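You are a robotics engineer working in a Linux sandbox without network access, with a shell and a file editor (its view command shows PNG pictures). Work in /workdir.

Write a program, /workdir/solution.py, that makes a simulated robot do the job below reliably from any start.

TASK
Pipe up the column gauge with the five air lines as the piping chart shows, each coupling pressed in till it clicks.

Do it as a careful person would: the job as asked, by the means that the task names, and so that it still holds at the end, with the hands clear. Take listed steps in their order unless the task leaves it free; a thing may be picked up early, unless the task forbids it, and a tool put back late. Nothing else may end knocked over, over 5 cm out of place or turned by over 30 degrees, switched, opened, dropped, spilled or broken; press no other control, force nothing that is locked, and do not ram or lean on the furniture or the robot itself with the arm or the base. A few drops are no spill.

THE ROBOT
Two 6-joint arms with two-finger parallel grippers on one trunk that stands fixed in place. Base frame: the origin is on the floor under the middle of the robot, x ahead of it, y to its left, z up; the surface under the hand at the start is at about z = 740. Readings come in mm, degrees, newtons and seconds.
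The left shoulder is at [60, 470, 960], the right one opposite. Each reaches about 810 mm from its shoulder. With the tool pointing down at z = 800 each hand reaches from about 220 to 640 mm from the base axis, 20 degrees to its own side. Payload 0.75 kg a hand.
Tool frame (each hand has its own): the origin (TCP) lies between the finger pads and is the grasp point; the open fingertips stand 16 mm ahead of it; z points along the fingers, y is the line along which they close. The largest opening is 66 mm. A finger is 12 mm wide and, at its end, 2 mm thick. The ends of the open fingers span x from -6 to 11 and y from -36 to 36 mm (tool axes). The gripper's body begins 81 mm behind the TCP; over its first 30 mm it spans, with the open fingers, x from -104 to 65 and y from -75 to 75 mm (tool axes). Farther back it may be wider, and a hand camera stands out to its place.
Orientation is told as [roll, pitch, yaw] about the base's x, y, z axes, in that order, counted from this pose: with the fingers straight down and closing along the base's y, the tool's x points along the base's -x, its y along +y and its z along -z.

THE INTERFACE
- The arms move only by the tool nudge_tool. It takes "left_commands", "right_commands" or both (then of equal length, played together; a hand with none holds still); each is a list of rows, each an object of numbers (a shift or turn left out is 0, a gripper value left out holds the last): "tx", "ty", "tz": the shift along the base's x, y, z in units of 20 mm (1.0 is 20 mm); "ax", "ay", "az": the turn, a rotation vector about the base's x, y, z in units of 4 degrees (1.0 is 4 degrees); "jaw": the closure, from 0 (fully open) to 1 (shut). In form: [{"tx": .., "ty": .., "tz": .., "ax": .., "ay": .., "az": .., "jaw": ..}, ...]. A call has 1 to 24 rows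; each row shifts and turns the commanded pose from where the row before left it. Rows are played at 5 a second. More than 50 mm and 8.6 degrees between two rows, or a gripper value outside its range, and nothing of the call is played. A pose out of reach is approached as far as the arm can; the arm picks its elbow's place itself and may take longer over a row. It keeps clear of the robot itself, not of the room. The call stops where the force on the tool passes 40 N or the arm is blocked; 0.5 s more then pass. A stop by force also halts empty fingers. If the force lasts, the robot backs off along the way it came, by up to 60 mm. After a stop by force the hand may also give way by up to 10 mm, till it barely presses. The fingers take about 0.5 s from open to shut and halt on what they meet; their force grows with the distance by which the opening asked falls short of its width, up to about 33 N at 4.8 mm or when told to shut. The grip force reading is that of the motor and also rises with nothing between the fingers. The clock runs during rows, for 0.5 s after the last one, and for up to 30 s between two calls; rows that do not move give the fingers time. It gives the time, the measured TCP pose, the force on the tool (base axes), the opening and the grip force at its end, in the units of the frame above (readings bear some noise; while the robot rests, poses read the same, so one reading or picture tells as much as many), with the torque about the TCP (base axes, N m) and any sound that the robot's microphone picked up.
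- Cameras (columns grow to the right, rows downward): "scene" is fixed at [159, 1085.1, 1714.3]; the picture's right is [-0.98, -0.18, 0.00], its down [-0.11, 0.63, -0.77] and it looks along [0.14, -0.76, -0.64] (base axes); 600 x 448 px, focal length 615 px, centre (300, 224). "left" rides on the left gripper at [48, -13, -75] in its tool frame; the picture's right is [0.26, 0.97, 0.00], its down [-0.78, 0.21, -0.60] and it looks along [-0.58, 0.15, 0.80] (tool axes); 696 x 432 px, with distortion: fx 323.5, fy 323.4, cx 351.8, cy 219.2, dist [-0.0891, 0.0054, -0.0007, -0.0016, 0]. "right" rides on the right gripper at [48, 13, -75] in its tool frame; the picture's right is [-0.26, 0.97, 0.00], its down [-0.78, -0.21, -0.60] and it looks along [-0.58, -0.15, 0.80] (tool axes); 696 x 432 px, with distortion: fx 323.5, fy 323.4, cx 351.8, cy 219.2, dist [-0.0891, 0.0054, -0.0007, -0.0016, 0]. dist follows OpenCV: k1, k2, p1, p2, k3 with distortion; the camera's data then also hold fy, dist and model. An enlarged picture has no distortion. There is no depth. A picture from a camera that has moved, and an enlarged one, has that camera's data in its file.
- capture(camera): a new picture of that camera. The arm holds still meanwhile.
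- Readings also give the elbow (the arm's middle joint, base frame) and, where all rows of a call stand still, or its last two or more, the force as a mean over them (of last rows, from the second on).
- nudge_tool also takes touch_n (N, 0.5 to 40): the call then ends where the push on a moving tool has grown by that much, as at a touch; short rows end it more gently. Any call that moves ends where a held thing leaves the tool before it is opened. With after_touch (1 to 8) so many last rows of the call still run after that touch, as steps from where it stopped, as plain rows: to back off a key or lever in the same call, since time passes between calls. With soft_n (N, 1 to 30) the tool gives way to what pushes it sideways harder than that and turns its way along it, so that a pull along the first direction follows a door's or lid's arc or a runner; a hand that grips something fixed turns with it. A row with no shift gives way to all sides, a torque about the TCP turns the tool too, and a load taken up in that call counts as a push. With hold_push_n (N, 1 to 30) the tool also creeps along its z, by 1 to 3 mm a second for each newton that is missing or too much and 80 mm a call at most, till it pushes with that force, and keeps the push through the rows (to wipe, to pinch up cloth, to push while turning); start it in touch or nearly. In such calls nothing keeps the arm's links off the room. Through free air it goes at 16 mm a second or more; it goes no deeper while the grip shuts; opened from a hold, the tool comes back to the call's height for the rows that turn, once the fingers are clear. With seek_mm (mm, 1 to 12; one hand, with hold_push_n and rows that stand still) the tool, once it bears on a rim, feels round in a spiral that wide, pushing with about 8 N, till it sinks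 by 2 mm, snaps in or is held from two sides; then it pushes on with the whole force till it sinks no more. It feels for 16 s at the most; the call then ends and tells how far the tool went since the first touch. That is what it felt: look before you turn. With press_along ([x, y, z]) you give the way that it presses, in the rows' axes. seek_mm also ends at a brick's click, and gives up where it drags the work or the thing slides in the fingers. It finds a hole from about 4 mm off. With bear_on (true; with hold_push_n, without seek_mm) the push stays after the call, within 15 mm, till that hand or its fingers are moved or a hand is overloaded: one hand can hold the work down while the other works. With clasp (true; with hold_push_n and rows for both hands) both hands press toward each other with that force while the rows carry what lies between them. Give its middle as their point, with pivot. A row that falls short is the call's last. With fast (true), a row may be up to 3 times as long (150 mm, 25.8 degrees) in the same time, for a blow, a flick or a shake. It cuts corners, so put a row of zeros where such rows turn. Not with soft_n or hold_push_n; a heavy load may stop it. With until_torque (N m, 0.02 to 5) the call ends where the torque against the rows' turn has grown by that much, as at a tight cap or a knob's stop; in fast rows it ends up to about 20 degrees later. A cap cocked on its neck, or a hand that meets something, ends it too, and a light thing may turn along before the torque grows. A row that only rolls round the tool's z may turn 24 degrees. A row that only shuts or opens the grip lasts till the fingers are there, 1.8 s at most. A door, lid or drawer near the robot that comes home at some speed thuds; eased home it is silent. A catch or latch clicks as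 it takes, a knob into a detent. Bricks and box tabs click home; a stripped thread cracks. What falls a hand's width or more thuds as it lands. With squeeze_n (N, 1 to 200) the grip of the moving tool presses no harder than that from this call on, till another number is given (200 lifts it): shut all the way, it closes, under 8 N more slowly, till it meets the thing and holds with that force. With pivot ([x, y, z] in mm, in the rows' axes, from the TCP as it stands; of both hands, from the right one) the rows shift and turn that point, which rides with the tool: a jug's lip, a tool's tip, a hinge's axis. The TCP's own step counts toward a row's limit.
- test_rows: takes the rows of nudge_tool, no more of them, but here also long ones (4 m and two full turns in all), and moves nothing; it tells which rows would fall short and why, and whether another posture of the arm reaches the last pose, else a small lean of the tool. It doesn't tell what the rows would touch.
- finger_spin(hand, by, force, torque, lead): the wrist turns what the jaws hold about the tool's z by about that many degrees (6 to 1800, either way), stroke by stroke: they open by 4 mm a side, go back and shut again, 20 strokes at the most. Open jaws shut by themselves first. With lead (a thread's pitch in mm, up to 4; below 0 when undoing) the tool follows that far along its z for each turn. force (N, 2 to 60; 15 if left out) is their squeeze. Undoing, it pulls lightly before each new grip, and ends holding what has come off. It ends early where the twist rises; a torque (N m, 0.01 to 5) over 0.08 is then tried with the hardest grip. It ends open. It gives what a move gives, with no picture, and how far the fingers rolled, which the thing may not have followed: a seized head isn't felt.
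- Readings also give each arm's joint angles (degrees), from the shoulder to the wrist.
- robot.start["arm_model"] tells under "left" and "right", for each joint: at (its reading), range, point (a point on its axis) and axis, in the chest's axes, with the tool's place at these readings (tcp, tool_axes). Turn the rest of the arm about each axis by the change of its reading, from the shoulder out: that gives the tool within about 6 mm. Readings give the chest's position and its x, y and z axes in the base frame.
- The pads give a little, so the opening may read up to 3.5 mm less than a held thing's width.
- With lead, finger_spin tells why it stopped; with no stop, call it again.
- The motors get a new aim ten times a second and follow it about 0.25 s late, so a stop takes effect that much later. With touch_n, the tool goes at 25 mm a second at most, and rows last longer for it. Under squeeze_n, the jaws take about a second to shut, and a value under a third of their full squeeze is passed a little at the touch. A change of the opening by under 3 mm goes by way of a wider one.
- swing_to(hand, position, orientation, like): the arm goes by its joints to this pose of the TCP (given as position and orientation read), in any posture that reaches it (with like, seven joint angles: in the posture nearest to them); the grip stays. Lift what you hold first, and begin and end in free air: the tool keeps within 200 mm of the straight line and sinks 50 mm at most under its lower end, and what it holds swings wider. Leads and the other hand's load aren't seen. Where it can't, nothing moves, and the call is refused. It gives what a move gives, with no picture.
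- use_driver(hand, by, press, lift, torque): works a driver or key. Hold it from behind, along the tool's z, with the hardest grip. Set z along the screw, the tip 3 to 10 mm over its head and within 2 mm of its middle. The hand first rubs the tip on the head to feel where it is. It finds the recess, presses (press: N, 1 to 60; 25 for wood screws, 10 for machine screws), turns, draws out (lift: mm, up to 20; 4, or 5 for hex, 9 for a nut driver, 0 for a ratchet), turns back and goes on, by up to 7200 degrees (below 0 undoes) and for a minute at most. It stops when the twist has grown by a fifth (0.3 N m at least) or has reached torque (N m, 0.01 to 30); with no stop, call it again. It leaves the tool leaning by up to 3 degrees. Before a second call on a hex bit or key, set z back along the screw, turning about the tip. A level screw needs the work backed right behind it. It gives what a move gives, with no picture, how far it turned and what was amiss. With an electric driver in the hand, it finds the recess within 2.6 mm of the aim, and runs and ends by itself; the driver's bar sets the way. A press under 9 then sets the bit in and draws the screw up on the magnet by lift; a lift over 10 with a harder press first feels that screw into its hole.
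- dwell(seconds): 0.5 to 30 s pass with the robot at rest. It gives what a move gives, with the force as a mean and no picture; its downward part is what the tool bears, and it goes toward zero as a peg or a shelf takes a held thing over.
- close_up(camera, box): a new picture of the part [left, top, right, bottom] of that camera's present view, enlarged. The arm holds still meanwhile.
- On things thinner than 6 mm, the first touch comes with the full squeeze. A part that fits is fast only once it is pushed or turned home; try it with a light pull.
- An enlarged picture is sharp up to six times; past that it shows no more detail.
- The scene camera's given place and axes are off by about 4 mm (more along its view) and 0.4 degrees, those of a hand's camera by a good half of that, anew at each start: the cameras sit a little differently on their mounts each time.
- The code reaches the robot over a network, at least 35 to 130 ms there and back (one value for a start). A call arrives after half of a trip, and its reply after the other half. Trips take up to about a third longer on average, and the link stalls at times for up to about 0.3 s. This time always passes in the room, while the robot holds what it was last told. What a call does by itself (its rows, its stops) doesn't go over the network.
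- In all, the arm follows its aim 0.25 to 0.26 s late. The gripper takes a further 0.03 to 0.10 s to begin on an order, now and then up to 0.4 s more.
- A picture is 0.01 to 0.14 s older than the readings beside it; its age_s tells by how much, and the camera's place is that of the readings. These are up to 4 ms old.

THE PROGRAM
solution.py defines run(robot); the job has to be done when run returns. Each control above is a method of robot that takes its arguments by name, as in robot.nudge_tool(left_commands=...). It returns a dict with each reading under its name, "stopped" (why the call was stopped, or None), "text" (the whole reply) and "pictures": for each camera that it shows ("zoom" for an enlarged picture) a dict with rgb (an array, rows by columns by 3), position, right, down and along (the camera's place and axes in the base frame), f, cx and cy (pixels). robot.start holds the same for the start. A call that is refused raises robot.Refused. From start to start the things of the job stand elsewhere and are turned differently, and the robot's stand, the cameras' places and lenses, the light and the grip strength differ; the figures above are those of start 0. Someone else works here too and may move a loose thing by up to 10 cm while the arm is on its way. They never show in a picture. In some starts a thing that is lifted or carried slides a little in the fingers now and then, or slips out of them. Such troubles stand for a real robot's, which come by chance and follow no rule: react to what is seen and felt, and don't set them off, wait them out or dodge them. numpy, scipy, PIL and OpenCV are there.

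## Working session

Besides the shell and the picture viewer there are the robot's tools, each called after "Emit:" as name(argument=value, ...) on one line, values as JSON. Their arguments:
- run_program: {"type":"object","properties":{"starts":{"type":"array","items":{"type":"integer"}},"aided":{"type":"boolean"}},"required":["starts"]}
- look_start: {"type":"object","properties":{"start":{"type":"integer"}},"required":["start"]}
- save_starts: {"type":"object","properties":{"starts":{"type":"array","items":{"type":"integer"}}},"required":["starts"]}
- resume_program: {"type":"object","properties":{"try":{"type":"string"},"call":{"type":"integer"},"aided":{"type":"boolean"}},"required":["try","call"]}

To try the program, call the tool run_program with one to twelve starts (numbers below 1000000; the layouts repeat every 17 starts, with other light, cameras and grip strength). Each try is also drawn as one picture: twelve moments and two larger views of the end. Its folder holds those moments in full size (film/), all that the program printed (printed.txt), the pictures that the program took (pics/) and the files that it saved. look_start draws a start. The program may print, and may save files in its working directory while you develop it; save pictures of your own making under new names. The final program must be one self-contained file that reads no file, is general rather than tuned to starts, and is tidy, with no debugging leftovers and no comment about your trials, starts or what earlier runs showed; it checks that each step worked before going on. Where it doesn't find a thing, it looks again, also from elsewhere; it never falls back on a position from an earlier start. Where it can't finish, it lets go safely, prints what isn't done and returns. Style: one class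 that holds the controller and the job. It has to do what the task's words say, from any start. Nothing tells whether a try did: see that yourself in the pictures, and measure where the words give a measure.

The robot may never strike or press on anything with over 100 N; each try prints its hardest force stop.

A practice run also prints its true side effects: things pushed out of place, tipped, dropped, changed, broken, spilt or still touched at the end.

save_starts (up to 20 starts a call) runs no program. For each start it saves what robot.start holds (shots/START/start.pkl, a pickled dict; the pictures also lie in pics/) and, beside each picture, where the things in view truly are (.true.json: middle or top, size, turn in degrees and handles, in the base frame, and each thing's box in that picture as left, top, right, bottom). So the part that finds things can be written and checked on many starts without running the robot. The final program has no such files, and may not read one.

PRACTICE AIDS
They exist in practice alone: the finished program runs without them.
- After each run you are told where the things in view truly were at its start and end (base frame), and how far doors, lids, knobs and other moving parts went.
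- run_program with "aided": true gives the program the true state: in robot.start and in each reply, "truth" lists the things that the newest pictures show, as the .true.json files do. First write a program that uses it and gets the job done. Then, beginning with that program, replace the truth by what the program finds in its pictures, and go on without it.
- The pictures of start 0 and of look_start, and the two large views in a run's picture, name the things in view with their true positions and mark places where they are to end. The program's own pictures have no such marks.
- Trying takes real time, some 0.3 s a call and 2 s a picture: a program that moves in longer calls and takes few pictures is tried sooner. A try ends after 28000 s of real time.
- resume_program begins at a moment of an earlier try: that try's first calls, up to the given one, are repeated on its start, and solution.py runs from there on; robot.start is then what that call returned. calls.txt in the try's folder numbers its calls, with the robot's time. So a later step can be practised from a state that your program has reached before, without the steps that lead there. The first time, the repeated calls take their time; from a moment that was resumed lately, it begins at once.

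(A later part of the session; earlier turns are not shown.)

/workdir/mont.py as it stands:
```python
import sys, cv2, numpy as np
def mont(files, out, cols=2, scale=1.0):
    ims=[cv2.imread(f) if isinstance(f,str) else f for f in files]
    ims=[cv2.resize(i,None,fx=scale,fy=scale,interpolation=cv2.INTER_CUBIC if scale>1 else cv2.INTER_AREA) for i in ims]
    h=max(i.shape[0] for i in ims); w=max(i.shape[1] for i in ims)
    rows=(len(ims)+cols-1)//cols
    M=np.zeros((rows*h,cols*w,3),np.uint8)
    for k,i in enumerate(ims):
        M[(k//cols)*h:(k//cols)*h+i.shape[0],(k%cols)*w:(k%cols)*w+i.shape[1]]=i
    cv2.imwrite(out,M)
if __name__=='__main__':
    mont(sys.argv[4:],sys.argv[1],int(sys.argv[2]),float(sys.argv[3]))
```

```bash
cd /workdir && sed -n 545,1045p src/c_job.py
```

```text
        top = top_view(view, end.p[2])
        found = [other for other in find_couplings(top, end.colour) if norm(other.p - end.p) < 65]
        if not found:
            dbg_top(self, top, found, save=True)  #D
            return None
        best = max(found, key=lambda other: other.score - 0.003 * norm(other.p - end.p))
        dbg("   lying %.2f" % best.score, best.p - end.p)  #D
        return best if fit_lying(view, best, range(-14, 15, 7), 3) or best.score > 0.5 else None

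    def approach(self, hand, end, grip):
        tcp, axes = grip_pose(end.p, end.yaw, grip)
        over = np.r_[tcp[:2] - 1.8 * grip.tilt * self.row_axes[:2, 0], CARRY_Z - 20]
        ahead = [60 if grip.tilt else 0, 0, 0]
        return (self.travel(hand, over - ahead, end.yaw + grip.skew, grip.lean, opening=FULL_OPENING)
                and (not grip.tilt or self.move(hand, over, axes, rest=1)))

    def hover(self, hand, end, grip):
        """Bring the open fingers close over a lying coupling. Gives the tool's pose for gripping it, or None."""
        for _ in range(3):
            if not self.approach(hand, end, grip):
                return None
            planned, end = end, self.locate_lying(hand, end)
            if end and norm((end.p - planned.p)[:2]) < 35 and abs(wrap(end.yaw - planned.yaw)) < 20:
                break
            if not (end and self.plan_grip(hand, end.p, end.yaw, grip.lean, [grip.skew], grip.tilt)):
                return None
        tcp, axes = grip_pose(end.p, end.yaw, grip)
        self.move(hand, tcp + 55 * UP, axes, opening=LOOK_OPENING)
        self.come_down(hand, tcp, axes, (42, 32) if grip.tilt else (35, 22), within=2.5, touch_n=18)
        if self.reading["stopped"]: dbg("   hover touch", self.pose(hand)[0] - tcp, self.reading[hand + "_contact_force"])  #D
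        if norm((self.pose(hand)[0] - tcp)[:2]) > 12:
            return None
        view = self.picture_of(hand, end.p + 34 * STAR[[0, 1, 3, 4]])
        if not fit_lying(view, end, (-4, 0, 4), 8):
            fit_lying(view, end, (-10, -5, 0, 5, 10), 17)
        return grip_pose(end.p, end.yaw, grip)

    def pick(self, hand, end, grip):
        """Grip a lying coupling, sliding the fingers down close beside it, and lift it. True if it is held."""
        goal = self.hover(hand, end, grip)
        if not goal:
            return False
        tcp, axes = goal
        if grip.tilt:
            tcp = self.rake(hand, tcp, axes)
        elif not (self.move(hand, tcp + 18 * UP, axes, opening=PICK_OPENING, rest=1)
                  and self.come_down(hand, tcp, axes, (13, 8), within=1.2, touch_n=15)):
            return False
        self.set_fingers(hand, SNUG_OPENING)
        for touch in (6, 11):
            self.move(hand, tcp - 5 * UP, axes, step=5, touch_n=touch)
            dbg("   touch", self.pose(hand)[0] - tcp, self.reading["stopped"] is not None, self.reading[hand + "_contact_force"])  #D
            if self.pose(hand)[0][2] < tcp[2] + 3:
                break
        if self.pose(hand)[0][2] > tcp[2] + 7:
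            return False
        self.set_fingers(hand, 0)
        dbg("   width", self.opening(hand))  #D
        return self.holds(hand) and self.rise(hand, step=15) and self.holds(hand)

    def rake(self, hand, tcp, axes):
        """Slide the fingers down a block's front and draw the coupling between them away. Gives the new place."""
        front = -self.row_axes[:, 0]
        self.come_down(hand, tcp + 14 * front, axes, (30, 20), within=2.5, opening=WIDE_OPENING)
        for ahead, height in ((10, 15), (7, 13), (4, 12), (2, 11)):
            if not self.move(hand, tcp + ahead * front + height * UP, touch_n=8):
                break
        dbg("   rake in", self.pose(hand)[0] - tcp, self.reading["stopped"] is None, self.reading[hand + "_contact_force"])  #D
        for touch in (7, 10, 13):
            self.shift(hand, (tcp[2] - 2 - self.pose(hand)[0][2]) * UP, step=5, touch_n=touch)
            dbg("   rake down", self.pose(hand)[0] - tcp, self.reading["stopped"] is None, self.reading[hand + "_contact_force"])  #D
            if self.pose(hand)[0][2] < tcp[2] + 4:
                break
        self.shift(hand, 35 * front, step=6)
        dbg("   rake out", self.pose(hand)[0] - tcp, self.reading[hand + "_contact_force"])  #D
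        return np.r_[self.pose(hand)[0][:2], tcp[2]]

    def pick_hose(self, hand, end, grip):
        """Grip a hose where it lies on the table. True if the fingers have shut on nothing thicker."""
        if not self.approach(hand, end, grip):
            return False
        place = end.p
        for height in (45, 30):
            top = top_view(self.picture_of(hand, place + 45 * STAR[[0, 1, 3, 4]]), TABLE_Z + 3)
            points = find_strands(top)[end.colour]
            dbg_top(self, top, [], save=True)  #D
            if len(points) < 10:
                return False
            nearest = points[cdist(points, [place[:2]]).argmin()]
            place = np.r_[points[cdist(points, [nearest])[:, 0] < 8].mean(0), LYING_Z]
            tcp, axes = grip_pose(place, end.yaw, grip)
            dbg("   hose", place - end.p)  #D
            if norm(place - end.p) > 40 or not self.come_down(hand, tcp, axes, (height + 10, height), within=2):
                return False
        self.set_fingers(hand, WIDE_OPENING)
        self.come_down(hand, tcp, axes, (18,), touch_n=10)
        for touch in (6, 9):
            self.move(hand, tcp - 18 * UP, axes, step=5, touch_n=touch)
            dbg("   touch", self.pose(hand)[0] - tcp, self.reading["stopped"] is not None, self.reading[hand + "_contact_force"])  #D
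        self.set_fingers(hand, 0)
        dbg("   width", self.opening(hand))  #D
        dbg_hand(self, hand, tcp)  #D
        return self.opening(hand) < HOSE_OPENING

    def swing_hose(self, hand, end, spot, grip):
        """Lift a gripped hose till its tail hangs free, swing it over the table and lower it there, all gently."""
        (start, start_axes), (tcp, axes) = self.pose(hand), grip_pose(spot.held, spot.yaw, grip)
        lift, tether = np.clip(end.tail + 15, 120, 250) * UP, self.tether(end.colour)
        for p, R in ((start + lift, start_axes), (tcp + lift, axes), (tcp + 25 * UP, axes)):
            if tether:
                out = p - tether[0]
                room = np.sqrt(max((tether[1] - end.tail - 20)**2 - out[2]**2, 120**2))
                p[:2] -= out[:2] * max(1 - room / norm(out[:2]), 0)
            if not self.move(hand, p, R, step=15, touch_n=20):
                dbg("   swing stopped", self.pose(hand)[0] - p, self.reading[hand + "_contact_force"])  #D
                break
            dbg_scene(self, p - 50 * UP, 280)  #D
        self.set_fingers(hand, FULL_OPENING)
        self.shift(hand, 130 * UP, step=15, touch_n=20)

    def lay_down(self, hand, spot, grip, tether):
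        tcp, axes = grip_pose(spot.held, spot.yaw, variant(grip, tilt=0))
        if self.travel(hand, np.r_[tcp[:2], CARRY_Z], spot.yaw + grip.skew, grip.lean, tether, step=30):
            self.move(hand, tcp + 25 * UP, axes, step=20)
        else:
            tcp[:2] = self.pose(hand)[0][:2]
        if self.holds(hand):
            self.move(hand, tcp - 10 * UP, step=5, touch_n=6)

    def measure_held(self, hand):
        """See how the coupling sits in the fingers. False if it can't be pressed in like that."""
        tcp, axes = self.pose(hand)
        nominal, middle = NOMINAL_HOLD[1], np.array([0, 0, 11.6])
        frame = np.r_[middle + 31 * nominal[:, 2] + 9 * STAR, middle - 4 * nominal[:, 2] + 7 * STAR]
        view = self.picture_of(hand, tcp + frame @ axes.T)
        swivels = [view.axes @ nominal @ turn([0, swivel, 0]) for swivel in range(-18, 19, 6)]
        fits = []
        for back in (GRIP_BACK, 0):
            places = [view.tcp + z * view.axes[:, 2] for z in range(5, 18, 3)]
            groups = [[(place + back * R[:, 2], R) for R in swivels] for place in places]
            fits.append(fit_coupling(view, groups, 7))
            if fits[0].share > 0.6:
                break
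        fit = max(fits, key=lambda fit: fit.share)
        held = (fit.p - view.tcp) @ view.axes, view.axes.T @ fit.R
        dbg("   held %.2f" % fit.share, held[0], turn_of(held[1]))  #D
        if fit.share > 0.45:
            self.held = held
        return fit.share > 0.5 and norm(turn_of(nominal.T @ held[1])) < 18

    def nose(self):
        """The tip of the held coupling, in the tool frame."""
        return self.held[0] + HALF_LENGTH * self.held[1][:, 2]

    def locate_port(self, hand, guess, span):
        """Look at a port's nut: where the nose has to go, how level things seem to lean, if a hose is in the way."""
        tcp, axes = self.pose(hand)
        points = guess.p - 3 * UP + (10 + span) * STAR
        if span < 8:
            points = np.r_[points, tcp + axes @ self.held[0] + 5 * STAR]
        view = self.picture_of(hand, points)
        if span < 8:
            before = view.tcp + view.axes @ self.held[0], view.axes @ self.held[1]
            fit = fit_outline(view, coupling_outline, before, HELD_LEEWAY)
            dbg("   drift %.2f" % fit.share, (fit.p - before[0]) @ view.axes, turn_of(before[1].T @ fit.R))  #D
            if fit.share > 0.45:
                self.held = (fit.p - view.tcp) @ view.axes, view.axes.T @ fit.R
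            elif not self.measure_held(hand):
                return None
        nut = fit_nut(view, guess.p, guess.leaning @ self.row_axes, span)
        dbg("   nut %.2f" % nut.share, nut.p - guess.p, turn_of(nut.R))  #D
        if nut.share < 0.55 or norm(nut.p - guess.p) > 1.3 * span + 5:
            return None
        leaning = nut.R @ self.row_axes.T
        tip = view.tcp + view.axes @ self.nose()
        covered = span < 20 and hose_at_nut(view, nut, tip)
        if covered > 0.45: dbg("   covered %.2f" % covered)  #D
        # A poor fit is unsure of the distance, so along the line of sight it is weighed against the guess.
        ray, doubt = unit(nut.p - view.p), 0.5 + 7 * max(0.88 - nut.share, 0)
        place = nut.p + ray * ((guess.p - nut.p) @ ray) * doubt**2 / (doubt**2 + guess.doubt**2 + 2.5)
        return SimpleNamespace(p=tip + (place - tip) @ leaning, leaning=leaning, doubt=doubt, covered=covered > 0.62)

    def aim(self, hand, place, leaning):
        """The tool's pose with the nose's tip at a place and the coupling upright."""
        axes = self.pose(hand)[1]
        axes = turn(np.degrees(np.cross(axes @ self.held[1][:, 2], -leaning[:, 2]))) @ axes
        return place - axes @ self.nose(), axes

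    def line_up(self, hand, port, plan, tether=None):
        over = self.port(port) - plan.ahead * self.row_axes[:, 0] + 80 * UP
        return self.travel(hand, over, plan.yaw, GRIP_LEAN - 90, tether, step=30)

    def sightings(self, hand, port, plan, span):
        """Look for a port's nut from three sides in turn, near where this hand found the nearest other port."""
        known = self.port_offsets[hand]
        place = self.port(port) + (known[min(known, key=lambda other: abs(PORTS[other] - PORTS[port]))] if known else 0)
        frame = np.array([level(plan.yaw), level(plan.yaw + 90), UP]).T
        for stand in ((18 + span, 16, 24), (18 + span, -16, 24), (span, 0, 30)):
            if not self.move(hand, *self.aim(hand, place + frame @ stand, np.eye(3)), step=25, rest=2):
                return
            seen = self.locate_port(hand, SimpleNamespace(p=place, leaning=np.eye(3), doubt=span), span)
            if seen:
                dbg("   port off", seen.p - self.port(port), seen.p - place)  #D
                yield seen

    def sight_port(self, hand, port, plan):
        return next(self.sightings(hand, port, plan, 15), None)

    def align(self, hand):
        """Learn how far off the hand is in the posture for pressing, at a port that can't be taken for another."""
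        offsets, self.held = self.port_offsets[hand], NOMINAL_HOLD
        for port in LONE_PORTS[hand]:
            plan = self.plan_plug(hand, port)
            if offsets or port in self.seated or not (plan and self.line_up(hand, port, plan)):
                continue
            dbg("   ALIGN", hand, port)  #D
            for seen in self.sightings(hand, port, plan, 35):
                offsets[port] = seen.p - self.port(port)
                again = self.sight_port(hand, port, plan)
                if again:
                    offsets[port] = again.p - self.port(port)
                    break
                offsets.clear()
            self.line_up(hand, port, plan)

    def plug(self, step):
        """Carry the held coupling to its port, coming from the front, and press it in. True if it stays there."""
        hand, port = step.hand, step.port
        sweeps, presses, tried = 0, 0, any(miss[0] == port for miss in self.missed_ports)
        for _ in range(3):
            if not (self.line_up(hand, port, step.plan, self.tether(step.end.colour)) and self.holds(hand)):
                return False
            seen = self.measure_held(hand) and self.sight_port(hand, port, step.plan)
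            if seen:
                break
            self.missed_ports.append((port, hand, step.plan.yaw))
            self.rise(hand, TABLE_Z + 115)
            step.plan = self.plan_plug(hand, port)
        while seen and presses < 4:
            over = self.come_down(hand, *self.aim(hand, seen.p, seen.leaning), (18, 11), within=2.5)
            if not (over and self.holds(hand)):
                return False
            hidden = (seen.covered or presses) and sweeps < 3 and variant(seen, covered=True)
            seen = self.locate_port(hand, seen, 5) or hidden or self.sight_port(hand, port, step.plan)
            if not seen or seen.covered and sweeps >= 3 and not tried:
                return False
            if seen.covered and sweeps < 3 or presses > sweeps + 1:
                self.sweep(hand, seen, (-1)**sweeps * SIDE[hand])
                sweeps += 1
            elif self.press_in(step, seen):
                self.port_offsets[hand][port] = seen.p - self.port(port)
                return True
            elif not (self.holds(hand) and self.measure_held(hand)):
                return False
            else:
                presses += 1
        return False

    def sweep(self, hand, seen, side):
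        """Draw the nose past the nut, toward the front and then across, to push off a hose that lies on it."""
        for stroke in ([(17, 18), (-38, 18)], [(-19, 22), (-19, -23)]):
            start, stop = seen.p + (np.array(stroke) * [1, side]) @ self.row_axes[:, :2].T
            self.come_down(hand, *self.aim(hand, start, seen.leaning), (18, 6, -3), within=2, touch_n=12)
            self.move(hand, *self.aim(hand, stop - 3 * UP, seen.leaning), step=8)
            self.shift(hand, 22 * UP, step=10)
        dbg("   swept", side)  #D

    def press_in(self, step, seen):
        """Press the coupling in by the grip and then, if it hasn't clicked, by its collar. True if it is in."""
        hand = step.hand
        mouth, axes = self.aim(hand, seen.p, seen.leaning)
        self.clicked = False
        entered = self.insert(hand, mouth, axes)
        if self.clicked:
            return True
        if not entered or self.holds(hand) and not self.in_socket(hand, seen):
            self.move(hand, mouth + 15 * UP, step=6)
            dbg("   pulled", self.pose(hand)[0] - mouth, self.reading[hand + "_contact_force"])  #D
            if not entered or self.holds(hand) and self.pose(hand)[0][2] > mouth[2]:
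                return False
        collar = mouth + (axes @ (self.nose() - FINGER_CORNER)) @ seen.leaning + (2 * HALF_LENGTH - 9) * UP
        step.stand = SimpleNamespace(collar=collar, axes=axes, leaning=seen.leaning, onward=-level(step.plan.yaw))
        return self.finish(step)

    def finish(self, step):
        """Push home a coupling that stands in its socket; if it won't click, draw it out. True if it stays there."""
        hand, stand = step.hand, step.stand
        for overlap, hardest in ((3, 24), (6, 30), (4, 30)):
            self.locate_collar(hand, stand)
            self.push_home(hand, stand.collar + overlap * stand.onward, stand.axes, hardest)
            if self.clicked:
                return True
        if self.draw_out(hand, stand) or not self.locate_collar(hand, stand):
            return False
        self.unlatched[step.port] = step
        return True

    def insert(self, hand, mouth, axes):
        """Lower the nose into the socket, feeling round for it if need be, and press. False if it didn't enter."""
        def sunk():
            return mouth[2] - self.pose(hand)[0][2]

        self.come_down(hand, mouth, axes, (7, 4))
        force = idle = self.felt(hand)
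        for _ in range(12):
            if self.clicked or sunk() > 5.5 or force[2] > idle[2] + 7:
                break
            if force[2] < idle[2] + 2.5:
                aside = (mouth - self.pose(hand)[0]) * [1, 1, 0] * (sunk() < 0)
                force = self.felt(hand, row_of(aside - 2 * UP, 0 * UP))
            else:
                force = self.bear(hand, self.nose(), force, np.r_[idle[:2], force[2] + 2])
            dbg("      in", self.pose(hand)[0] - mouth, force - idle)  #D
        if -2.3 < sunk() < 4.5 and not self.clicked:
            self.call("nudge_tool", **{hand + "_commands": [{}] * 3}, press_along=[0, 0, -1], hold_push_n=9, seek_mm=4)
            force = self.felt(hand)
            dbg("   seek", self.clicked, self.pose(hand)[0] - mouth, force)  #D
        entered = sunk() > 4.5 and norm((mouth - self.pose(hand)[0])[:2]) < 6.5
        self.press(hand, self.nose(), force, idle, GRIP_PUSH if entered else 0, 16 - sunk())
        return entered

    def press(self, hand, point, force, idle, hardest, deepest):
        """Press down ever harder, with no force sideways, till it clicks; then ease off."""
        start = self.pose(hand)[0]
        for _ in range(16):
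            went = self.pose(hand)[0] - start
            if self.clicked or force[2] > hardest or -went[2] > deepest or norm(went[:2]) > 5:
                break
            force = self.bear(hand, point, force, np.r_[idle[:2] / 2, force[2] + 4])
            dbg("      pr", self.pose(hand)[0] - start, force)  #D
        dbg("   press", self.clicked, _, self.pose(hand)[0] - start, force)  #D
        for _ in range(3):
            if norm(force - idle) > 5:
                force = self.bear(hand, point, force, idle)

    def in_socket(self, hand, seen):
        """Whether the held coupling stands upright in the socket, deep enough to stay when it is let go."""
        self.measure_held(hand)
        tcp, axes = self.pose(hand)
        tip, tilt = tcp + axes @ self.nose() - seen.p, np.degrees(norm((axes @ self.held[1][:, 2] @ seen.leaning)[:2]))
        dbg("   socket", tip, tilt)  #D
        return norm(tip[:2]) < 7 and tip[2] < -5 and tilt < 12

    def locate_collar(self, hand, stand):
        """Look from over it at a coupling that stands in a socket, and note where its collar is. False if not seen."""
        self.set_fingers(hand, WIDE_OPENING)
        self.come_down(hand, stand.collar, stand.axes, (12, 7), within=3)
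        tcp, axes = self.pose(hand)
        middle = tcp + axes @ FINGER_CORNER + stand.leaning @ (stand.collar - tcp - HALF_LENGTH * UP)
        view = self.picture_of(hand, middle + np.r_[13 * STAR + 16 * UP, 13 * STAR - 12 * UP])
        upright = stand.leaning @ np.diag([1, -1, -1])
        fit = fit_coupling(view, along_sight(view, middle, upright, (-8, -4, 0, 4, 8)), 9)
        corner = view.tcp + view.axes @ FINGER_CORNER
        collar = view.tcp + (fit.p - HALF_LENGTH * fit.R[:, 2] - corner) @ stand.leaning
        dbg("   collar %.2f" % fit.share, collar - stand.collar, turn_of(upright.T @ fit.R))  #D
        if fit.share > 0.5:
            stand.collar = collar
        return fit.share > 0.4

    def push_home(self, hand, collar, axes, hardest):
        """Push on the back of the collar, with a finger on each side of the hose; this can't slide as a grip does."""
        self.come_down(hand, collar, axes, (7,))
        self.set_fingers(hand, HOSE_OPENING)
        self.come_down(hand, collar, axes, (3,))
        force = idle = self.felt(hand)
        for _ in range(8):
            miss = collar - self.pose(hand)[0]
            if self.clicked or force[2] > idle[2] + 5 or miss[2] > 6:
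                break
            force = self.felt(hand, row_of(miss * [0.5, 0.5, 0] - 2.5 * UP, 0 * UP))
        dbg("   top", self.pose(hand)[0] - collar, force)  #D
        self.press(hand, FINGER_CORNER, force, idle, hardest, 10)

    def draw_out(self, hand, stand):
        """Take hold of a coupling that stands in its socket and lift it out. True if it is free in the fingers."""
        self.locate_collar(hand, stand)
        tcp = stand.collar + 3 * stand.onward - 22 * UP
        self.come_down(hand, tcp, stand.axes, (14, 6, 0), within=1.5)
        self.set_fingers(hand, 0)
        dbg("   again", self.opening(hand))  #D
        for _ in range(2):
            if self.holds(hand):
                self.move(hand, tcp + 24 * UP, step=6)
        dbg("   drawn", self.pose(hand)[0] - tcp, self.reading[hand + "_contact_force"], self.opening(hand))  #D
        if self.holds(hand) and self.pose(hand)[0][2] > tcp[2] + 16:
            return True
        self.move(hand, tcp + 2 * UP, step=6, touch_n=10)
        return False

    def let_go(self, hand):
        """Open the fingers and draw them back along their length, out from under any hose."""
        self.set_fingers(hand, 30)
        axes = self.pose(hand)[1]
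        self.shift(hand, -45 * axes[:, 2], step=15)
        self.shift(hand, -45 * axes[:, 2], step=25)
        self.rise(hand)

    def put_back(self, hand, end, grip):
        """Lay a coupling that couldn't be plugged on the table again."""
        self.rise(hand, TABLE_Z + 115)
        ahead = self.from_row(self.pose(hand)[0])[0]
        self.shift(hand, -self.row_axes[:, 0] * max(ahead + 100, 0), step=25)
        if self.holds(hand):
            plugs = {(other, port): self.plan_plug(other, port) for other in SIDE for port in CHART[end.colour]}
            spot = self.plan_lay_down(hand, end, grip, plugs)[1] or variant(end, held=end.p)
            self.lay_down(hand, spot, grip, self.tether(end.colour))

    def set_down(self, hand):
        """Lay whatever the hand holds on the table in front of the blocks, and let go."""
        self.rise(hand)
        tcp, axes = self.pose(hand)
        tcp -= self.row_axes[:, 0] * max(self.from_row(tcp)[0] + 150, 0)
        self.travel(hand, tcp, yaw_and_lean(axes)[0], 0)
        self.shift(hand, (TABLE_Z - tcp[2]) * UP, step=5, touch_n=6)
        self.let_go(hand)

    def conclude(self, step, plugged):
        if plugged:
            self.seated[step.port], self.moves[step.end.colour] = step.end.colour, []
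            if len(self.free_ports(step.end.colour)) == 1: dbg_scene(self, self.port(step.port) + [-80, 0, 50], 260)  #D
        else:
            dbg("  PLUG FAILED", self.opening(step.hand))  #D
            dbg_scene(self, self.port(step.port))  #D
            self.missed_ports.append((step.port, step.hand, step.plan.yaw))
            if self.holds(step.hand):
                self.put_back(step.hand, step.end, step.grip)

    def carry_out(self, step):
        hand, end, tether = step.hand, step.end, self.tether(step.end.colour)
        self.park(OTHER[hand])
        if step.port and not self.port_offsets[hand]:
            self.align(hand)
        if not (self.pick_hose if end.tail else self.pick)(hand, end, step.grip):
            dbg("  PICK FAILED", self.opening(hand))  #D
            self.missed_grips.append((end.colour, end.p, hand))
        elif step.port is None:
            self.moves[end.colour].append(step.spot.p)
            if end.tail:
                self.swing_hose(hand, end, step.spot, step.grip)
                return
            self.lay_down(hand, step.spot, step.grip, tether)
        else:
            if step.drag:
                self.travel(hand, step.drag.p, step.drag.yaw, 0, step=25)
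            self.conclude(step, self.holds(hand) and self.plug(step))
        self.let_go(hand)

    def latch(self, port):
        """Go back to a coupling that stuck in its socket; what was caught under it may be gone by now."""
        step = self.unlatched.pop(port)
        hand, self.clicked = step.hand, False
        del self.seated[port]
        dbg("STEP", hand, "latch", port)  #D
        self.park(OTHER[hand])
        self.set_fingers(hand, LOOK_OPENING)
        self.line_up(hand, port, step.plan)
        self.move(hand, step.stand.collar + 12 * UP, step.stand.axes, step=15)
        self.conclude(step, self.finish(step) or self.holds(hand) and self.plug(step))
        self.let_go(hand)

    # ------------------------------------------------------------------------------------------ the job

    def progress(self):
        return len(self.seated) - len(self.unlatched)

    def pipe_up(self):
        fruitless = 0
        while self.progress() < len(PORTS) and fruitless < 10:
            before = self.progress()
            self.survey(fruitless)
            step = self.choose()
            if step:
                self.carry_out(step)
            elif self.unlatched:
                self.latch(next(iter(self.unlatched)))
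            if self.popped or self.progress() == len(PORTS):
                self.check_seated()
            fruitless = 0 if self.progress() > before else fruitless + 1

    def run(self):
        try:
            for hand in SIDE:
                self.calibrate(hand)
            if self.find_ports():
                self.pipe_up()
            else:
                print("The row of ports was not found.")
        except self.robot.Refused as refusal:
            print(f"The robot refused a call: {refusal}")
            for hand in filter(self.holds, SIDE):
                self.set_down(hand)
        for hand in SIDE:
            self.park(hand)
        for port in self.unlatched:
            print(f"Not done: the coupling in port {port} has not clicked.")
        for colour in filter(self.free_ports, CHART):
            print(f"Not done: the {colour} line is not in port {' or '.join(self.free_ports(colour))}.")


def run(robot):
    GaugePiper(robot).run()
```

```bash
cd /workdir && cat src/a_geometry.py && cat src/d_dev.py
```

```text
"""Pipe up the column gauge: press the ten couplings of five air lines into the ports that the chart names.

Lengths are in mm and angles in degrees, in the base frame unless said otherwise.
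"""
from itertools import permutations, product
from types import SimpleNamespace

import cv2
import numpy as np
from scipy.optimize import least_squares
from scipy.sparse import csr_matrix
from scipy.sparse.csgraph import dijkstra
from scipy.spatial.distance import cdist
from scipy.spatial.transform import Rotation

# The piping chart, and each line's length between the middles of its couplings.
CHART = {"black": ("BLOW", "A"), "blue": ("B", "AIR"), "yellow": ("1", "RING"),
         "red": ("2", "BORE"), "green": ("3", "WIDTH")}
LINE_LENGTH = {"black": 345, "blue": 363, "yellow": 563, "red": 423, "green": 543}

# The ports are hex nuts in one row; each is given by its distance to the left of port 2.
PORTS = {"BLOW": 417.5, "A": 303, "B": 248.5, "AIR": 120, "1": 60, "2": 0, "3": -60,
         "BORE": -175, "RING": -265, "WIDTH": -355}
LONE_PORTS = {"left": ("BLOW",), "right": ("BORE", "RING", "WIDTH")}      # far from their neighbours

TABLE_Z = 740
NUT_Z = TABLE_Z + 42
CARRY_Z = TABLE_Z + 130
BLOCK_FRONT, TABLE_FRONT = -33, -290     # ahead of the row of ports

# A coupling: brass nose, steel sleeve, coloured collar. Its frame has z toward the nose.
HALF_LENGTH, RADIUS, NOSE_RADIUS, NOSE_LENGTH, SLEEVE_END = 21.5, 7, 3.4, 13, 25
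LYING_Z = TABLE_Z + RADIUS
ARCH = 110                               # of a line's length goes into the arch over a seated coupling

# A coupling is gripped this far behind its middle, with the fingers leaning toward its nose, so that
# the hand's camera sees both the nose and the port while it is pressed in.
GRIP_BACK, GRIP_LEAN = 8, 33
GRIP_TILT = 20                                   # sideways, for a coupling that lies close along a block
NOMINAL_HOLD = np.array([7.0, 0, 15]), Rotation.from_euler("y", 90 - GRIP_LEAN, degrees=True).as_matrix()
FINGER_HEEL = np.array([-2, 0, 16.6])            # the corner of the fingertips that is lowest while they pick
FINGER_CORNER = np.array([7.8, 0, 16.6])         # and the one that is lowest while they press
GRIP_PUSH = 13                                   # N; beyond this a coupling may slide in the grip
FULL_OPENING, LOOK_OPENING, WIDE_OPENING, PICK_OPENING, SNUG_OPENING, HOSE_OPENING = 66, 36, 24, 19, 15, 6.5

SIDE, OTHER = {"left": 1, "right": -1}, {"left": "right", "right": "left"}
HAND_LENGTH = 199.7                                         # from the wrist to the TCP
JOINT_STIFFNESS = np.array([200, 240, 160, 90, 90, 30])     # N m per radian, from the shoulder out
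UP = np.array([0, 0, 1.0])
STAR = np.r_[np.eye(3), -np.eye(3)]


def unit(v):
    return v / np.linalg.norm(v, axis=-1, keepdims=True)


def norm(v):
    return float(np.linalg.norm(v))


def wrap(angle):
    return (angle + 180) % 360 - 180


def ramp(x, zero, one):
    return np.clip((x - zero) / (one - zero), 0, 1)


def variant(thing, **changes):
    return SimpleNamespace(**{**vars(thing), **changes})


def turn(vector):
    return cv2.Rodrigues(np.radians(np.asarray(vector, float)))[0]


def turn_of(axes):
    return np.degrees(Rotation.from_matrix(axes).as_rotvec())


def level(yaw):
    return np.array([np.cos(np.radians(yaw)), np.sin(np.radians(yaw)), 0])


def bearing(v):
    return float(np.degrees(np.arctan2(v[1], v[0])))


def row_of(shift, swing):
    """A shift and a turn as a row of nudge_tool."""
    return dict(zip(("tx", "ty", "tz", "ax", "ay", "az"), np.r_[shift / 20, swing / 4].tolist()))


def tool_axes(yaw, lean):
    """Tool axes with level fingers: x points toward yaw, and z leans that way from straight down."""
    a, s, c = level(yaw), np.sin(np.radians(lean)), np.cos(np.radians(lean))
    return np.array([c * a + s * UP, [a[1], -a[0], 0], s * a - c * UP]).T


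def yaw_and_lean(axes):
    yaw = bearing([-axes[1, 1], axes[0, 1]])
    return yaw, float(np.degrees(np.arctan2(axes[:, 2] @ level(yaw), -axes[2, 2])))


def grip_pose(centre, yaw, grip):
    """The tool's pose when its fingertips touch the table beside a lying coupling; a tilt is away from the blocks."""
    axes, along = tool_axes(yaw + grip.skew, grip.lean), level(yaw)
    drop = -min(axes[2] @ FINGER_HEEL, axes[2] @ FINGER_CORNER)
    offset = -GRIP_BACK * along - axes[:, 2] * (drop - RADIUS) / -axes[2, 2]
    tilt = -grip.tilt * along[1]
    return centre + turn(tilt * along) @ offset + 0.14 * abs(tilt) * UP, turn(tilt * along) @ axes


def shoulder(hand):
    return np.array([60, 470 * SIDE[hand], 960.0])


def posture(hand, tcp, axes):
    """The wrist's reach and its three joint angles at a pose, or None if the arm can't take it."""
    wrist = tcp - HAND_LENGTH * axes[:, 2] - shoulder(hand)
    reach, upper, fore = norm(wrist), 306, 300
    corners = tcp + HAND @ axes.T
    if not 190 < reach < 594 or np.any((corners[:, 0] < 182) & (corners[:, 2] < 885)):
        return None
    slope = np.degrees(np.arctan2(np.hypot(wrist[0], wrist[1]), wrist[2]))
    lift = slope - np.degrees(np.arccos((upper**2 + reach**2 - fore**2) / (2 * upper * reach))) - 11.3
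    pitch = slope + np.degrees(np.arccos((fore**2 + reach**2 - upper**2) / (2 * fore * reach)))
    m = (turn([0, 0, bearing(wrist)]) @ turn([0, pitch, 0])).T @ axes
    roll, spin = bearing(m[:, 2]), bearing([-m[2, 0], m[2, 1]])
    bend = np.degrees(np.arccos(np.clip(m[2, 2], -1, 1)))
    if lift > 62 or bend > 118 or max(abs(roll), abs(spin)) > 171:
        return None
    twist = max(abs(spin), abs(wrap(roll + spin)) * (bend < 20))     # a straight wrist turns by its last joint alone
    return SimpleNamespace(reach=reach, roll=roll, bend=bend, spin=spin, twist=twist)


def finger_points(opening, side):
    sections = ((16, -6, 11, 2), (-10, -12, 17, 9), (-35, -19, 24, 15), (-60, -25, 32, 20))
    return np.array([(x, side * (opening / 2 + y), z)
                     for z, back, front, thick in sections for x in (back, front) for y in (0, thick)])


def hand_points(opening):
    """Corners of the fingers, the rail and the camera housings, in the tool frame."""
    half = np.array([(22, 75, -81), (-22, 75, -81), (22, 75, -110), (-22, 75, -110), (22, 45, -81), (-22, 45, -81),
                     (-104, 25, -100), (-112, 25, -135), (-62, 25, -118), (66, 24, -82), (56, 24, -68)])
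    half = np.r_[half, finger_points(opening, 1)]
    return np.r_[half, half * [1, -1, 1]]


HAND = hand_points(25)


# ---- development only ----
import pickle, time, traceback
np.set_printoptions(precision=1, suppress=True, linewidth=200)
DEV = SimpleNamespace(n=0, pic=0, truth={}, me=None, tops=[], t0=time.time(), states=[])
def dbg(*a):
    with open('log.txt', 'a') as f: print(*[('%.1f' % x if isinstance(x, float) else x) for x in a], file=f)
def dbg_call(me, name, args, reply):
    DEV.n += 1; DEV.me = me
    if reply.get('truth') is not None and name in ('close_up', 'capture'): DEV.seen = reply['truth']; DEV.all = getattr(DEV, 'all', []) + reply['truth']
    s = reply.get('stopped')
    if s and 'touch_n' not in args and 'seek_mm' not in args: dbg('   STOP call', DEV.n, s[:110])
    if 'out of reach' in reply.get('text', ''): dbg('   REACH call', DEV.n, [l for l in reply['text'].split('\n') if 'out of reach' in l][0][:120])
    if reply.get('heard') and reply['heard'] != 'snap': dbg('   HEARD call', DEV.n, reply['heard'])
def dbg_fit(view, fit):
    pixels, good = fit.pixels, fit.good
    if getattr(view, 'im', None) is None: view.im = view.rgb[..., ::-1].copy()
    for u, g in zip(pixels, good): cv2.circle(view.im, (int(np.clip(u[0], -99, 999) * 16), int(np.clip(u[1], -99, 999) * 16)), 14, (0, 255, 0) if g else (0, 0, 255), -1, cv2.LINE_AA, 4)
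    cv2.putText(view.im, str(DEV.n), (5, 22), 0, .7, (255, 0, 255), 2)
    cv2.imwrite('fit%03d.jpg' % DEV.n, view.im)
def dbg_top(me, top, found, save=False):
    if save: cv2.imwrite('lost%03d.jpg' % DEV.n, top.rgb[::-1, ::-1, ::-1].astype(np.uint8))
    else: DEV.tops.append(top)
def dbg_survey(me, whole, tops):
    im = whole.rgb[::-1, ::-1, ::-1].astype(np.uint8).copy(); lo = whole.corner; px = lambda p: (int(1239 - p[1] + lo[1]), int(289 - p[0] + lo[0])); out = []
    for c, ends in me.loose.items():
        for e in ends:
            cv2.line(im, px(e.p + 24 * level(e.yaw)), px(e.p + 45 * level(e.yaw)), (255, 0, 255), 1); cv2.putText(im, '%s%.1f/%.0f' % (c[:3], e.score, e.clearance), px(e.p + [-22, 30, 0]), 0, .4, (255, 0, 255), 1)
            T = [t['centre'] for t in getattr(DEV, 'all', []) if t['name'] == c + ' coupling']
            out.append('%s(%.0f,%.0f,%.0f s%.2f c%.0f%s)' % (c[:3], *e.p[:2], e.yaw, e.score, e.clearance, ' e%.0f' % min(norm(e.p - t) for t in T) if T else ''))
    DEV.all = []
    for c, course in me.courses.items():
        for p in course[::12]: cv2.circle(im, px(p + [8, 0]), 1, (255, 0, 255), -1)
    cv2.putText(im, str(DEV.n), (5, 22), 0, .7, (255, 0, 255), 2); cv2.imwrite('map%03d.jpg' % DEV.n, im)
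    dbg('SURVEY call', DEV.n, 't=%.0f real %.0f' % (me.reading['clock'], time.time() - DEV.t0), *out, *['%s>%s' % (a[:3], b[:3]) for a, b in me.crossings])
    pickle.dump({k: v for k, v in me.__dict__.items() if k not in ('robot', 'reading')}, open('state%03d.pkl' % DEV.n, 'wb'))
def dbg_steps(me, steps):
    for s in sorted(steps, key=lambda s: s.cost + s.rank)[:1]:
        dbg('STEP', s.hand, s.end.colour, s.end.p[:2], '->', s.port or (s.spot and (s.spot.p[:2], round(s.spot.yaw))), 'cost', float(s.cost), 'rank', s.rank, 'lean', s.grip.lean, 'skew', s.grip.skew, 'tilt', s.grip.tilt, 'tail', round(s.end.tail),
            *(('az', float(wrap(s.plan.yaw - 180)), 'ahead', s.plan.ahead, 'drag', s.drag and s.drag.p[:2]) if s.port else ()))
def dbg_scene(me, X, half=130):
    v = DEV.scene; u = project(v, X); w = min(v.f[0] * half / ((X - v.p) @ v.R[:, 2]), 299); h = w * 448 / 600; u = np.clip(u, [w, h], [600 - w, 448 - h])
    r = me.call('close_up', camera='scene', box=[float(b) for b in (u[0] - w, u[1] - h, u[0] + w, u[1] + h)]); cv2.imwrite('scene%03d.jpg' % DEV.n, r['pictures']['zoom']['rgb'][..., ::-1])
def dbg_hand(me, hand, X):
    v = me.picture_of(hand, X + 45 * STAR); cv2.imwrite('lost%03d.jpg' % DEV.n, v.rgb[..., ::-1])
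def dbg_seated(me, view):
    top = top_view(view, NUT_Z); find_nuts(top); out = []
    for port in PORTS:
        i, j = (me.port(port)[:2] - top.corner).astype(int)
        if 20 < i < top.seen.shape[0] - 20 and 20 < j < top.seen.shape[1] - 20 and top.seen[i, j]:
            out.append('%s%s:%.2f' % (port, '*' * (port in me.seated), top.score[i - 20:i + 21, j - 20:j + 21].max()))
    dbg('SEATED', *out)
def run(robot):
    DEV.scene = make_view(robot.start['pictures']['scene'])
    me = GaugePiper(robot)
    try:
        me.run()
        n = len(me.seated); me.survey()
        dbg('RESULT', n, len(me.seated), 'misses', len(me.missed_grips), len(me.missed_ports)); print('RESULT', n, len(me.seated), 'misses', len(me.missed_grips), len(me.missed_ports))
    except Exception: dbg(traceback.format_exc()); print(traceback.format_exc())
```

```bash
cd /workdir && sed -n 265,306p src/c_job.py; grep -n "STEP\|rake\|PICK\|width\|lying\|RESULT" runs/041_start345/log.txt | sed -n 1,200p | tail -110
```

```text
    def read_table(self, tops):
        """Keep the likeliest couplings in these top views, as many of each line as are still to be plugged."""
        untouched = [colour for colour in CHART if len(self.free_ports(colour)) == 2]
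        whole = join_tops(tops, self.row_origin[:2] + [-320, -600], (290, 1240), untouched)
        found = []
        for top in tops:
            for colour in filter(self.free_ports, CHART):
                for end in find_couplings(top, colour):
                    end.score *= 1 - 0.3 * ramp(norm((end.p - top.eye)[:2]), 250, 500)
                    found.append(end)
        self.loose = {colour: [] for colour in CHART}
        found.sort(key=lambda end: -end.score * (1 if end.score > 0.8 else 0.5**len(self.misses_at(end))))
        for end in found:
            x, y, _ = self.from_row(end.p)
            new = all(norm(end.p - other.p) > (35 if other.colour == end.colour else 9) for other in self.ends())
            if (new and TABLE_FRONT - 20 < x < BLOCK_FRONT + 10 and abs(y - 20) < 600
                    and len(self.loose[end.colour]) < len(self.free_ports(end.colour))):
                self.loose[end.colour].append(end)
        self.read_hoses(whole)
        dbg_survey(self, whole, tops)  #D

    def read_hoses(self, whole):
        """Follow each unfinished line, and see which lies on which and how much room each coupling has."""
        courses = {}
        for colour in filter(self.free_ports, CHART):
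            tips = [self.port(port)[:2] for port in CHART[colour] if port in self.seated]
            tips = hose_tips(whole, colour, tips + [(end.p - 17 * level(end.yaw))[:2] for end in self.loose[colour]])
            if len(tips) == 2:
                courses[colour] = trace_hose(whole, colour, tips)
        self.crossings = find_crossings(whole, courses, self.loose)
        self.courses = {colour: course + whole.corner for colour, course in courses.items()}
        self.strands = find_strands(whole)
        for colour, course in self.courses.items():
            self.strands[colour] = self.strands[colour][cdist(self.strands[colour], course).min(1) < 7]
        if "black" not in courses:
            self.strands["black"] = np.zeros((0, 2))
        for end in self.ends():
            body = end.p[:2] + patch(range(-20, 10, 2), (-6, -2, 2, 6)) @ turn([0, 0, -end.yaw])[:2, :2]
            self.strands[end.colour] = np.r_[self.strands[end.colour], body]
        for end in self.ends():
            end.clearance = clearance(self.strands, end.colour, end.p, end.yaw)

48:   width 12.8
97:STEP left black [339.1 368.9] -> BLOW cost 17.6 rank 0 lean 33 skew 0 tilt 0 tail 0 az 35.0 ahead 130 drag None
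98:   lying 1.00 [-1.3  5.4  0. ]
104:   width 12.5
127:STEP left yellow [478.2 253.9] -> 1 cost 4.5 rank 27.5 lean 33 skew 0 tilt 0 tail 0 az 0.0 ahead 130 drag None
128:   lying 1.00 [-1.4  2.3  0. ]
134:   width 12.5
165:STEP right yellow [ 445.4 -295.1] -> RING cost 0.8 rank 54 lean 33 skew 0 tilt 0 tail 0 az -10.0 ahead 130 drag None
172:   lying 0.97 [-5.1 -5.6  0. ]
178:   width 12.8
209:STEP right red [ 383.7 -252.9] -> BORE cost 0.4 rank 60.2 lean 33 skew 0 tilt 0 tail 0 az -5.0 ahead 130 drag None
210:   lying 0.95 [-2.5 -7.1  0. ]
216:   width 12.6
237:STEP right blue [344.7  -5.8] -> (array([337.6, 130. ]), 86) cost 47.1 rank 0.0 lean 33 skew 0 tilt 0 tail 0
238:   lying 0.99 [-6.9 -3.4  0. ]
244:   width 12.6
246:STEP left blue [349.9 141. ] -> B cost 21.7 rank 10.0 lean 33 skew 0 tilt 0 tail 0 az 5.0 ahead 130 drag [337.4 450. ]
247:   lying 1.00 [  4.7 -11.8   0. ]
253:   width 12.6
287:STEP left blue [343.8 213.2] -> AIR cost 0.0 rank 0 lean 33 skew 0 tilt 0 tail 0 az 0.0 ahead 130 drag None
288:   lying 1.00 [-2.1  4.2  0. ]
294:   width 12.7
315:STEP left green [442.3 277.2] -> (array([302.6,  90. ]), 93) cost 72.7 rank 22.5 lean 33 skew 180 tilt 0 tail 0
316:   lying 0.97 [-11.7   6.7   0. ]
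322:   width 12.6
324:STEP right red [329.2  16.4] -> (array([337.7, -30. ]), 142) cost 61.7 rank 40.0 lean 0 skew 0 tilt 0 tail 0
325:   lying 1.00 [-0.5 -5.6  0. ]
331:   width 12.8
333:STEP right red [317.9 -16.9] -> 2 cost 13.1 rank 98 lean 33 skew -12 tilt 0 tail 0 az 0.0 ahead 130 drag None
334:   lying 1.00 [-5.9 -8.9  0. ]
340:   width 13.0
360:STEP right green [ 504.2 -228.1] -> (array([ 442.9, -389.9]), -80) cost 67.2 rank 15.0 lean 0 skew 0 tilt 20 tail 0
361:   lying 1.00 [-8.  -1.8  0. ]
366:   rake in [-3.7  1.5 10.7] True [-7.2, -3.8, 3.8]
367:   rake down [-3.7  1.9 10.3] False [-2.3, -0.7, 3.4]
368:   rake down [-4.6  2.7  7.9] False [0.9, 0.7, -1.8]
369:   rake down [-4.3  2.7  7.6] False [-0.6, -0.5, 0.3]
370:   rake out [-38.7  -0.6   3. ] [2.1, 3.0, -2.4]
373:   width 0.0
374:  PICK FAILED 0.0
376:STEP left green [351.  152.5] -> (array([372.6,  90. ]), 52) cost 64.3 rank 15.0 lean 33 skew 0 tilt 0 tail 0
377:   lying 1.00 [ -2.  -13.4   0. ]
383:   width 12.8
385:STEP right green [371. 109.] -> 3 cost 60.0 rank 11.8 lean 33 skew 0 tilt 0 tail 0 az 0.0 ahead 130 drag None
386:   lying 1.00 [-4.3 -3.8  0. ]
392:   width 12.8
412:STEP right green [ 505.6 -232.1] -> (array([ 372.9, -430. ]), -117) cost 93.6 rank 0.0 lean 0 skew 0 tilt 20 tail 0
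413:   lying 1.00 [-8.2 -2.9  0. ]
418:   rake in [-7.3  1.  13.8] False [0.1, 1.4, 0.4]
419:   rake down [-7.5  1.8 12.6] False [-1.2, -0.7, 1.1]
420:   rake down [-7.6  2.3 11.8] False [-1.8, -0.7, 3.0]
421:   rake down [-7.7  2.6 11.4] False [-0.9, -1.3, 0.2]
422:   rake out [-41.2  -0.7   6.2] [4.1, 2.0, -1.6]
425:   width 0.1
426:  PICK FAILED 0.1
428:STEP right green [ 506.9 -229.8] -> (array([ 372.9, -430. ]), -117) cost 118.1 rank 0.0 lean 0 skew 0 tilt 20 tail 0
429:   lying 1.00 [-8.  -4.8  0. ]
434:   rake in [-7.8  1.1 16.9] False [0.0, 0.9, 0.3]
435:   rake down [-7.7  2.  15.5] False [-0.2, -0.8, -0.4]
436:   rake down [-7.9  1.7 12.5] False [0.1, 0.1, -0.6]
437:   rake down [-7.9  2.4 10.4] False [-0.1, -1.1, -0.8]
438:   rake out [-41.9  -1.3   6.5] [3.7, 2.2, -2.4]
441:   width 0.2
442:  PICK FAILED 0.2
445:STEP right green [ 504.3 -233.8] -> (array([ 372.9, -430. ]), -117) cost 142.6 rank 0.0 lean 0 skew 0 tilt 20 tail 0
446:   lying 0.96 [-4.  -1.5  0. ]
451:   rake in [-8.5  0.7 11.2] False [0.3, 1.5, 0.7]
452:   rake down [-8.5  1.5 10.5] False [-0.3, -0.2, 0.5]
453:   rake down [-9.1  1.9  8.8] False [-0.9, 0.3, -0.7]
454:   rake down [-8.7  1.5  8.5] False [-2.9, -0.3, 0.8]
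455:   rake out [-43.4  -3.    3.3] [3.1, 2.6, -2.2]
458:   width 0.0
459:  PICK FAILED 0.0
461:STEP right green [ 505.6 -233.9] -> (array([ 372.9, -430. ]), -117) cost 167.1 rank 0.0 lean 0 skew 0 tilt 20 tail 0
462:   lying 0.99 [-5.2 -1.5  0. ]
467:   rake in [-8.1  1.  17.6] False [-1.0, 0.7, 1.1]
468:   rake down [-8.3  1.8 16.5] False [-1.9, -0.8, 1.1]
469:   rake down [-9.3  2.8 12.2] False [-0.5, 0.1, -1.5]
470:   rake down [-9.3  2.1  9.4] False [-0.6, -0.8, -0.6]
471:   rake out [-41.1  -0.7   6.7] [3.5, 2.4, -2.0]
474:   width 0.0
475:  PICK FAILED 0.0
477:STEP right green [ 510.4 -229.6] -> (array([ 372.9, -430. ]), -117) cost 191.7 rank 0.0 lean 0 skew 0 tilt 20 tail 0
478:   lying 0.99 [-9.5 -4.8  0. ]
483:   rake in [-8.   0.5 17.4] False [-0.6, 1.7, 1.7]
484:   rake down [-8.2  1.7 15.6] False [-0.4, 0.4, -1.2]
485:   rake down [-9.2  1.8 12.3] False [-0.8, -0.5, -1.0]
486:   rake down [-8.9  2.3  8.3] False [-1.6, -1.9, -0.7]
487:   rake out [-41.7  -1.5   3.9] [4.0, 2.9, -2.1]
490:   width 0.0
491:  PICK FAILED 0.0
493:STEP right green [ 507.5 -230.2] -> (array([ 372.9, -430. ]), -117) cost 216.1 rank 0.0 lean 0 skew 0 tilt 20 tail 0
494:   lying 1.00 [-7.4 -4.2  0. ]
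499:   rake in [-7.3  0.  11.1] False [0.4, 0.4, 1.4]
500:   rake down [-7.5  0.4 10.2] False [0.4, -0.5, 0.1]
501:   rake down [-8.8  0.1  7.1] False [-0.2, -0.9, -1.3]
502:   rake down [-6.8 -0.5  7.1] True [-8.0, -3.6, 9.9]
503:   rake out [-37.9  -3.3   0.8] [4.0, 2.9, 0.9]
505:   width 0.0
506:  PICK FAILED 0.0
508:STEP right green [ 504.5 -233.2] -> (array([ 372.9, -430. ]), -117) cost 240.6 rank 0.0 lean 0 skew 0 tilt 20 tail 0
509:   lying 1.00 [-11.1  -3.2   0. ]
514:   rake in [-1.5  0.5 11.7] True [-3.5, -1.2, 0.8]
515:   rake down [-1.9 -0.9  0.8] False [-2.9, -1.5, 3.8]
516:   rake out [-28.8  -3.6   0.7] [5.8, 2.1, 0.8]
518:   width 12.6
520:STEP right green [ 404.6 -407.3] -> WIDTH cost 1.1 rank 0 lean 33 skew 0 tilt 0 tail 0 az -15.0 ahead 130 drag None
521:   lying 0.90 [-6.6 -2.9  0. ]
527:   width 12.8
553:RESULT 10 10 misses 7 1
```

```bash
cd /workdir && cat ss.py fp.py k5.py rep.py; ls runs | tail -30
```

```text
import sys
from rep import steps,short
for a in sys.argv[1:]:
    run,n=a.split(':')
    for s in steps('runs/'+run.replace('s','_start')):
        if s[0]==int(n): print(a,short(s[1])[:100]); print('   '+' | '.join(short(l)[:80] for l in s[2:]))
import sys,glob,cv2
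from mont import mont
# fp.py cols scale run:first:last ...
ims=[]
for a in sys.argv[3:]:
    run,lo,hi=a.split(':')
    fs=[f for p in ('fit','scene','lost') for f in glob.glob('runs/%s/%s*.jpg'%(run.replace('s','_start'),p))]
    num=lambda f:int(''.join(c for c in f.split('/')[-1] if c.isdigit()))
    for f in sorted(fs,key=num):
        if int(lo)<=num(f)<=int(hi):
            im=cv2.resize(cv2.imread(f),(696,432)); cv2.putText(im,'%s %d'%(run,num(f)),(300,425),0,1,(255,0,255),2); ims.append(im)
print(len(ims)); mont(ims,'v/m.jpg',int(sys.argv[1]),float(sys.argv[2]))
import sys,glob,pickle,re,numpy as np
from rep import steps
L={"black": 345, "blue": 363, "yellow": 563, "red": 423, "green": 543}
CH={"black": ("BLOW", "A"), "blue": ("B", "AIR"), "yellow": ("1", "RING"),"red": ("2", "BORE"), "green": ("3", "WIDTH")}
for r in sys.argv[1:]:
  for run in sorted(glob.glob('runs/%s_*'%r)):
    S=steps(run)
    for s in S:
        if 'array' not in s[1]: continue
        w=s[1].split(); c=w[2]
        nums=[float(x) for x in re.findall(r'-?\d+\.?\d*',s[1].split('cost')[0])]
        st=pickle.load(open(run+'/state%03d.pkl'%s[0],'rb'))
        if any(p in st['seated'] for p in CH[c]): continue
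        e=np.array(nums[:2]); spot=np.array(nums[2:4]); edge=st['row_origin'][0]-290
        ends=[x.p[:2] for x in st['loose'][c]]
        if len(ends)<2: print(run[5:],s[0],c,'lone'); continue
        far=max(ends,key=lambda p:np.linalg.norm(p-e)); d=np.linalg.norm(spot-far); d0=np.linalg.norm(e-far)
        h=np.sqrt(3*min(d,L[c])*max(L[c]-d,0)/8); mid=(spot[0]+far[0])/2-edge
        print(run[5:],s[0],c,'d0 %.0f d %.0f L %d sag %.0f mid %.0f spot %.0f far %.0f  over %.0f'%(d0,d,L[c],h,mid,spot[0]-edge,far[0]-edge,h-mid), re.search(r'cost \S+',s[1]).group(0), 'FAILED' if any('FAILED' in l for l in s[1:]) else '')
import sys,glob,re
def steps(run):
    out=[]; cur=None; n=0
    for l in open(run+'/log.txt'):
        if l.startswith('SURVEY'): n=int(l.split()[2]); cur=None
        elif l.startswith('STEP'): cur=[n,l.strip()]; out.append(cur)
        elif cur is not None: cur.append(l.strip())
    return out
def short(l): return re.sub(r'\[ ','[',re.sub(r' +',' ',l))
if __name__=='__main__':
    pat=sys.argv[1]; key=sys.argv[2]; tail=int(sys.argv[3]) if len(sys.argv)>3 else 2
    for run in sorted(glob.glob('runs/%s*'%pat) if '_' not in pat else ['runs/'+pat]):
        for s in steps(run):
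            k=[i for i,l in enumerate(s[1:],1) if key in l]
            if k:
                w=s[1].split(); i=k[0]
                print(run.split('start')[1],s[0],w[1][0],w[2][:3],short(re.search(r'-> (.*?) cost',s[1]).group(1))[:5],'|',' | '.join(short(l)[:70] for l in s[max(2,i-tail):i+(key not in('PICK FAILED',))]))
038_start9
039_start0
039_start13
039_start14
039_start15
039_start16
040_start330
040_start331
040_start332
040_start333
040_start334
040_start335
040_start336
040_start337
040_start338
040_start339
040_start340
040_start341
041_start342
041_start343
041_start344
041_start345
041_start346
041_start349
041_start351
041_start352
041_start353
041_start355
041_start357
041_start368
```

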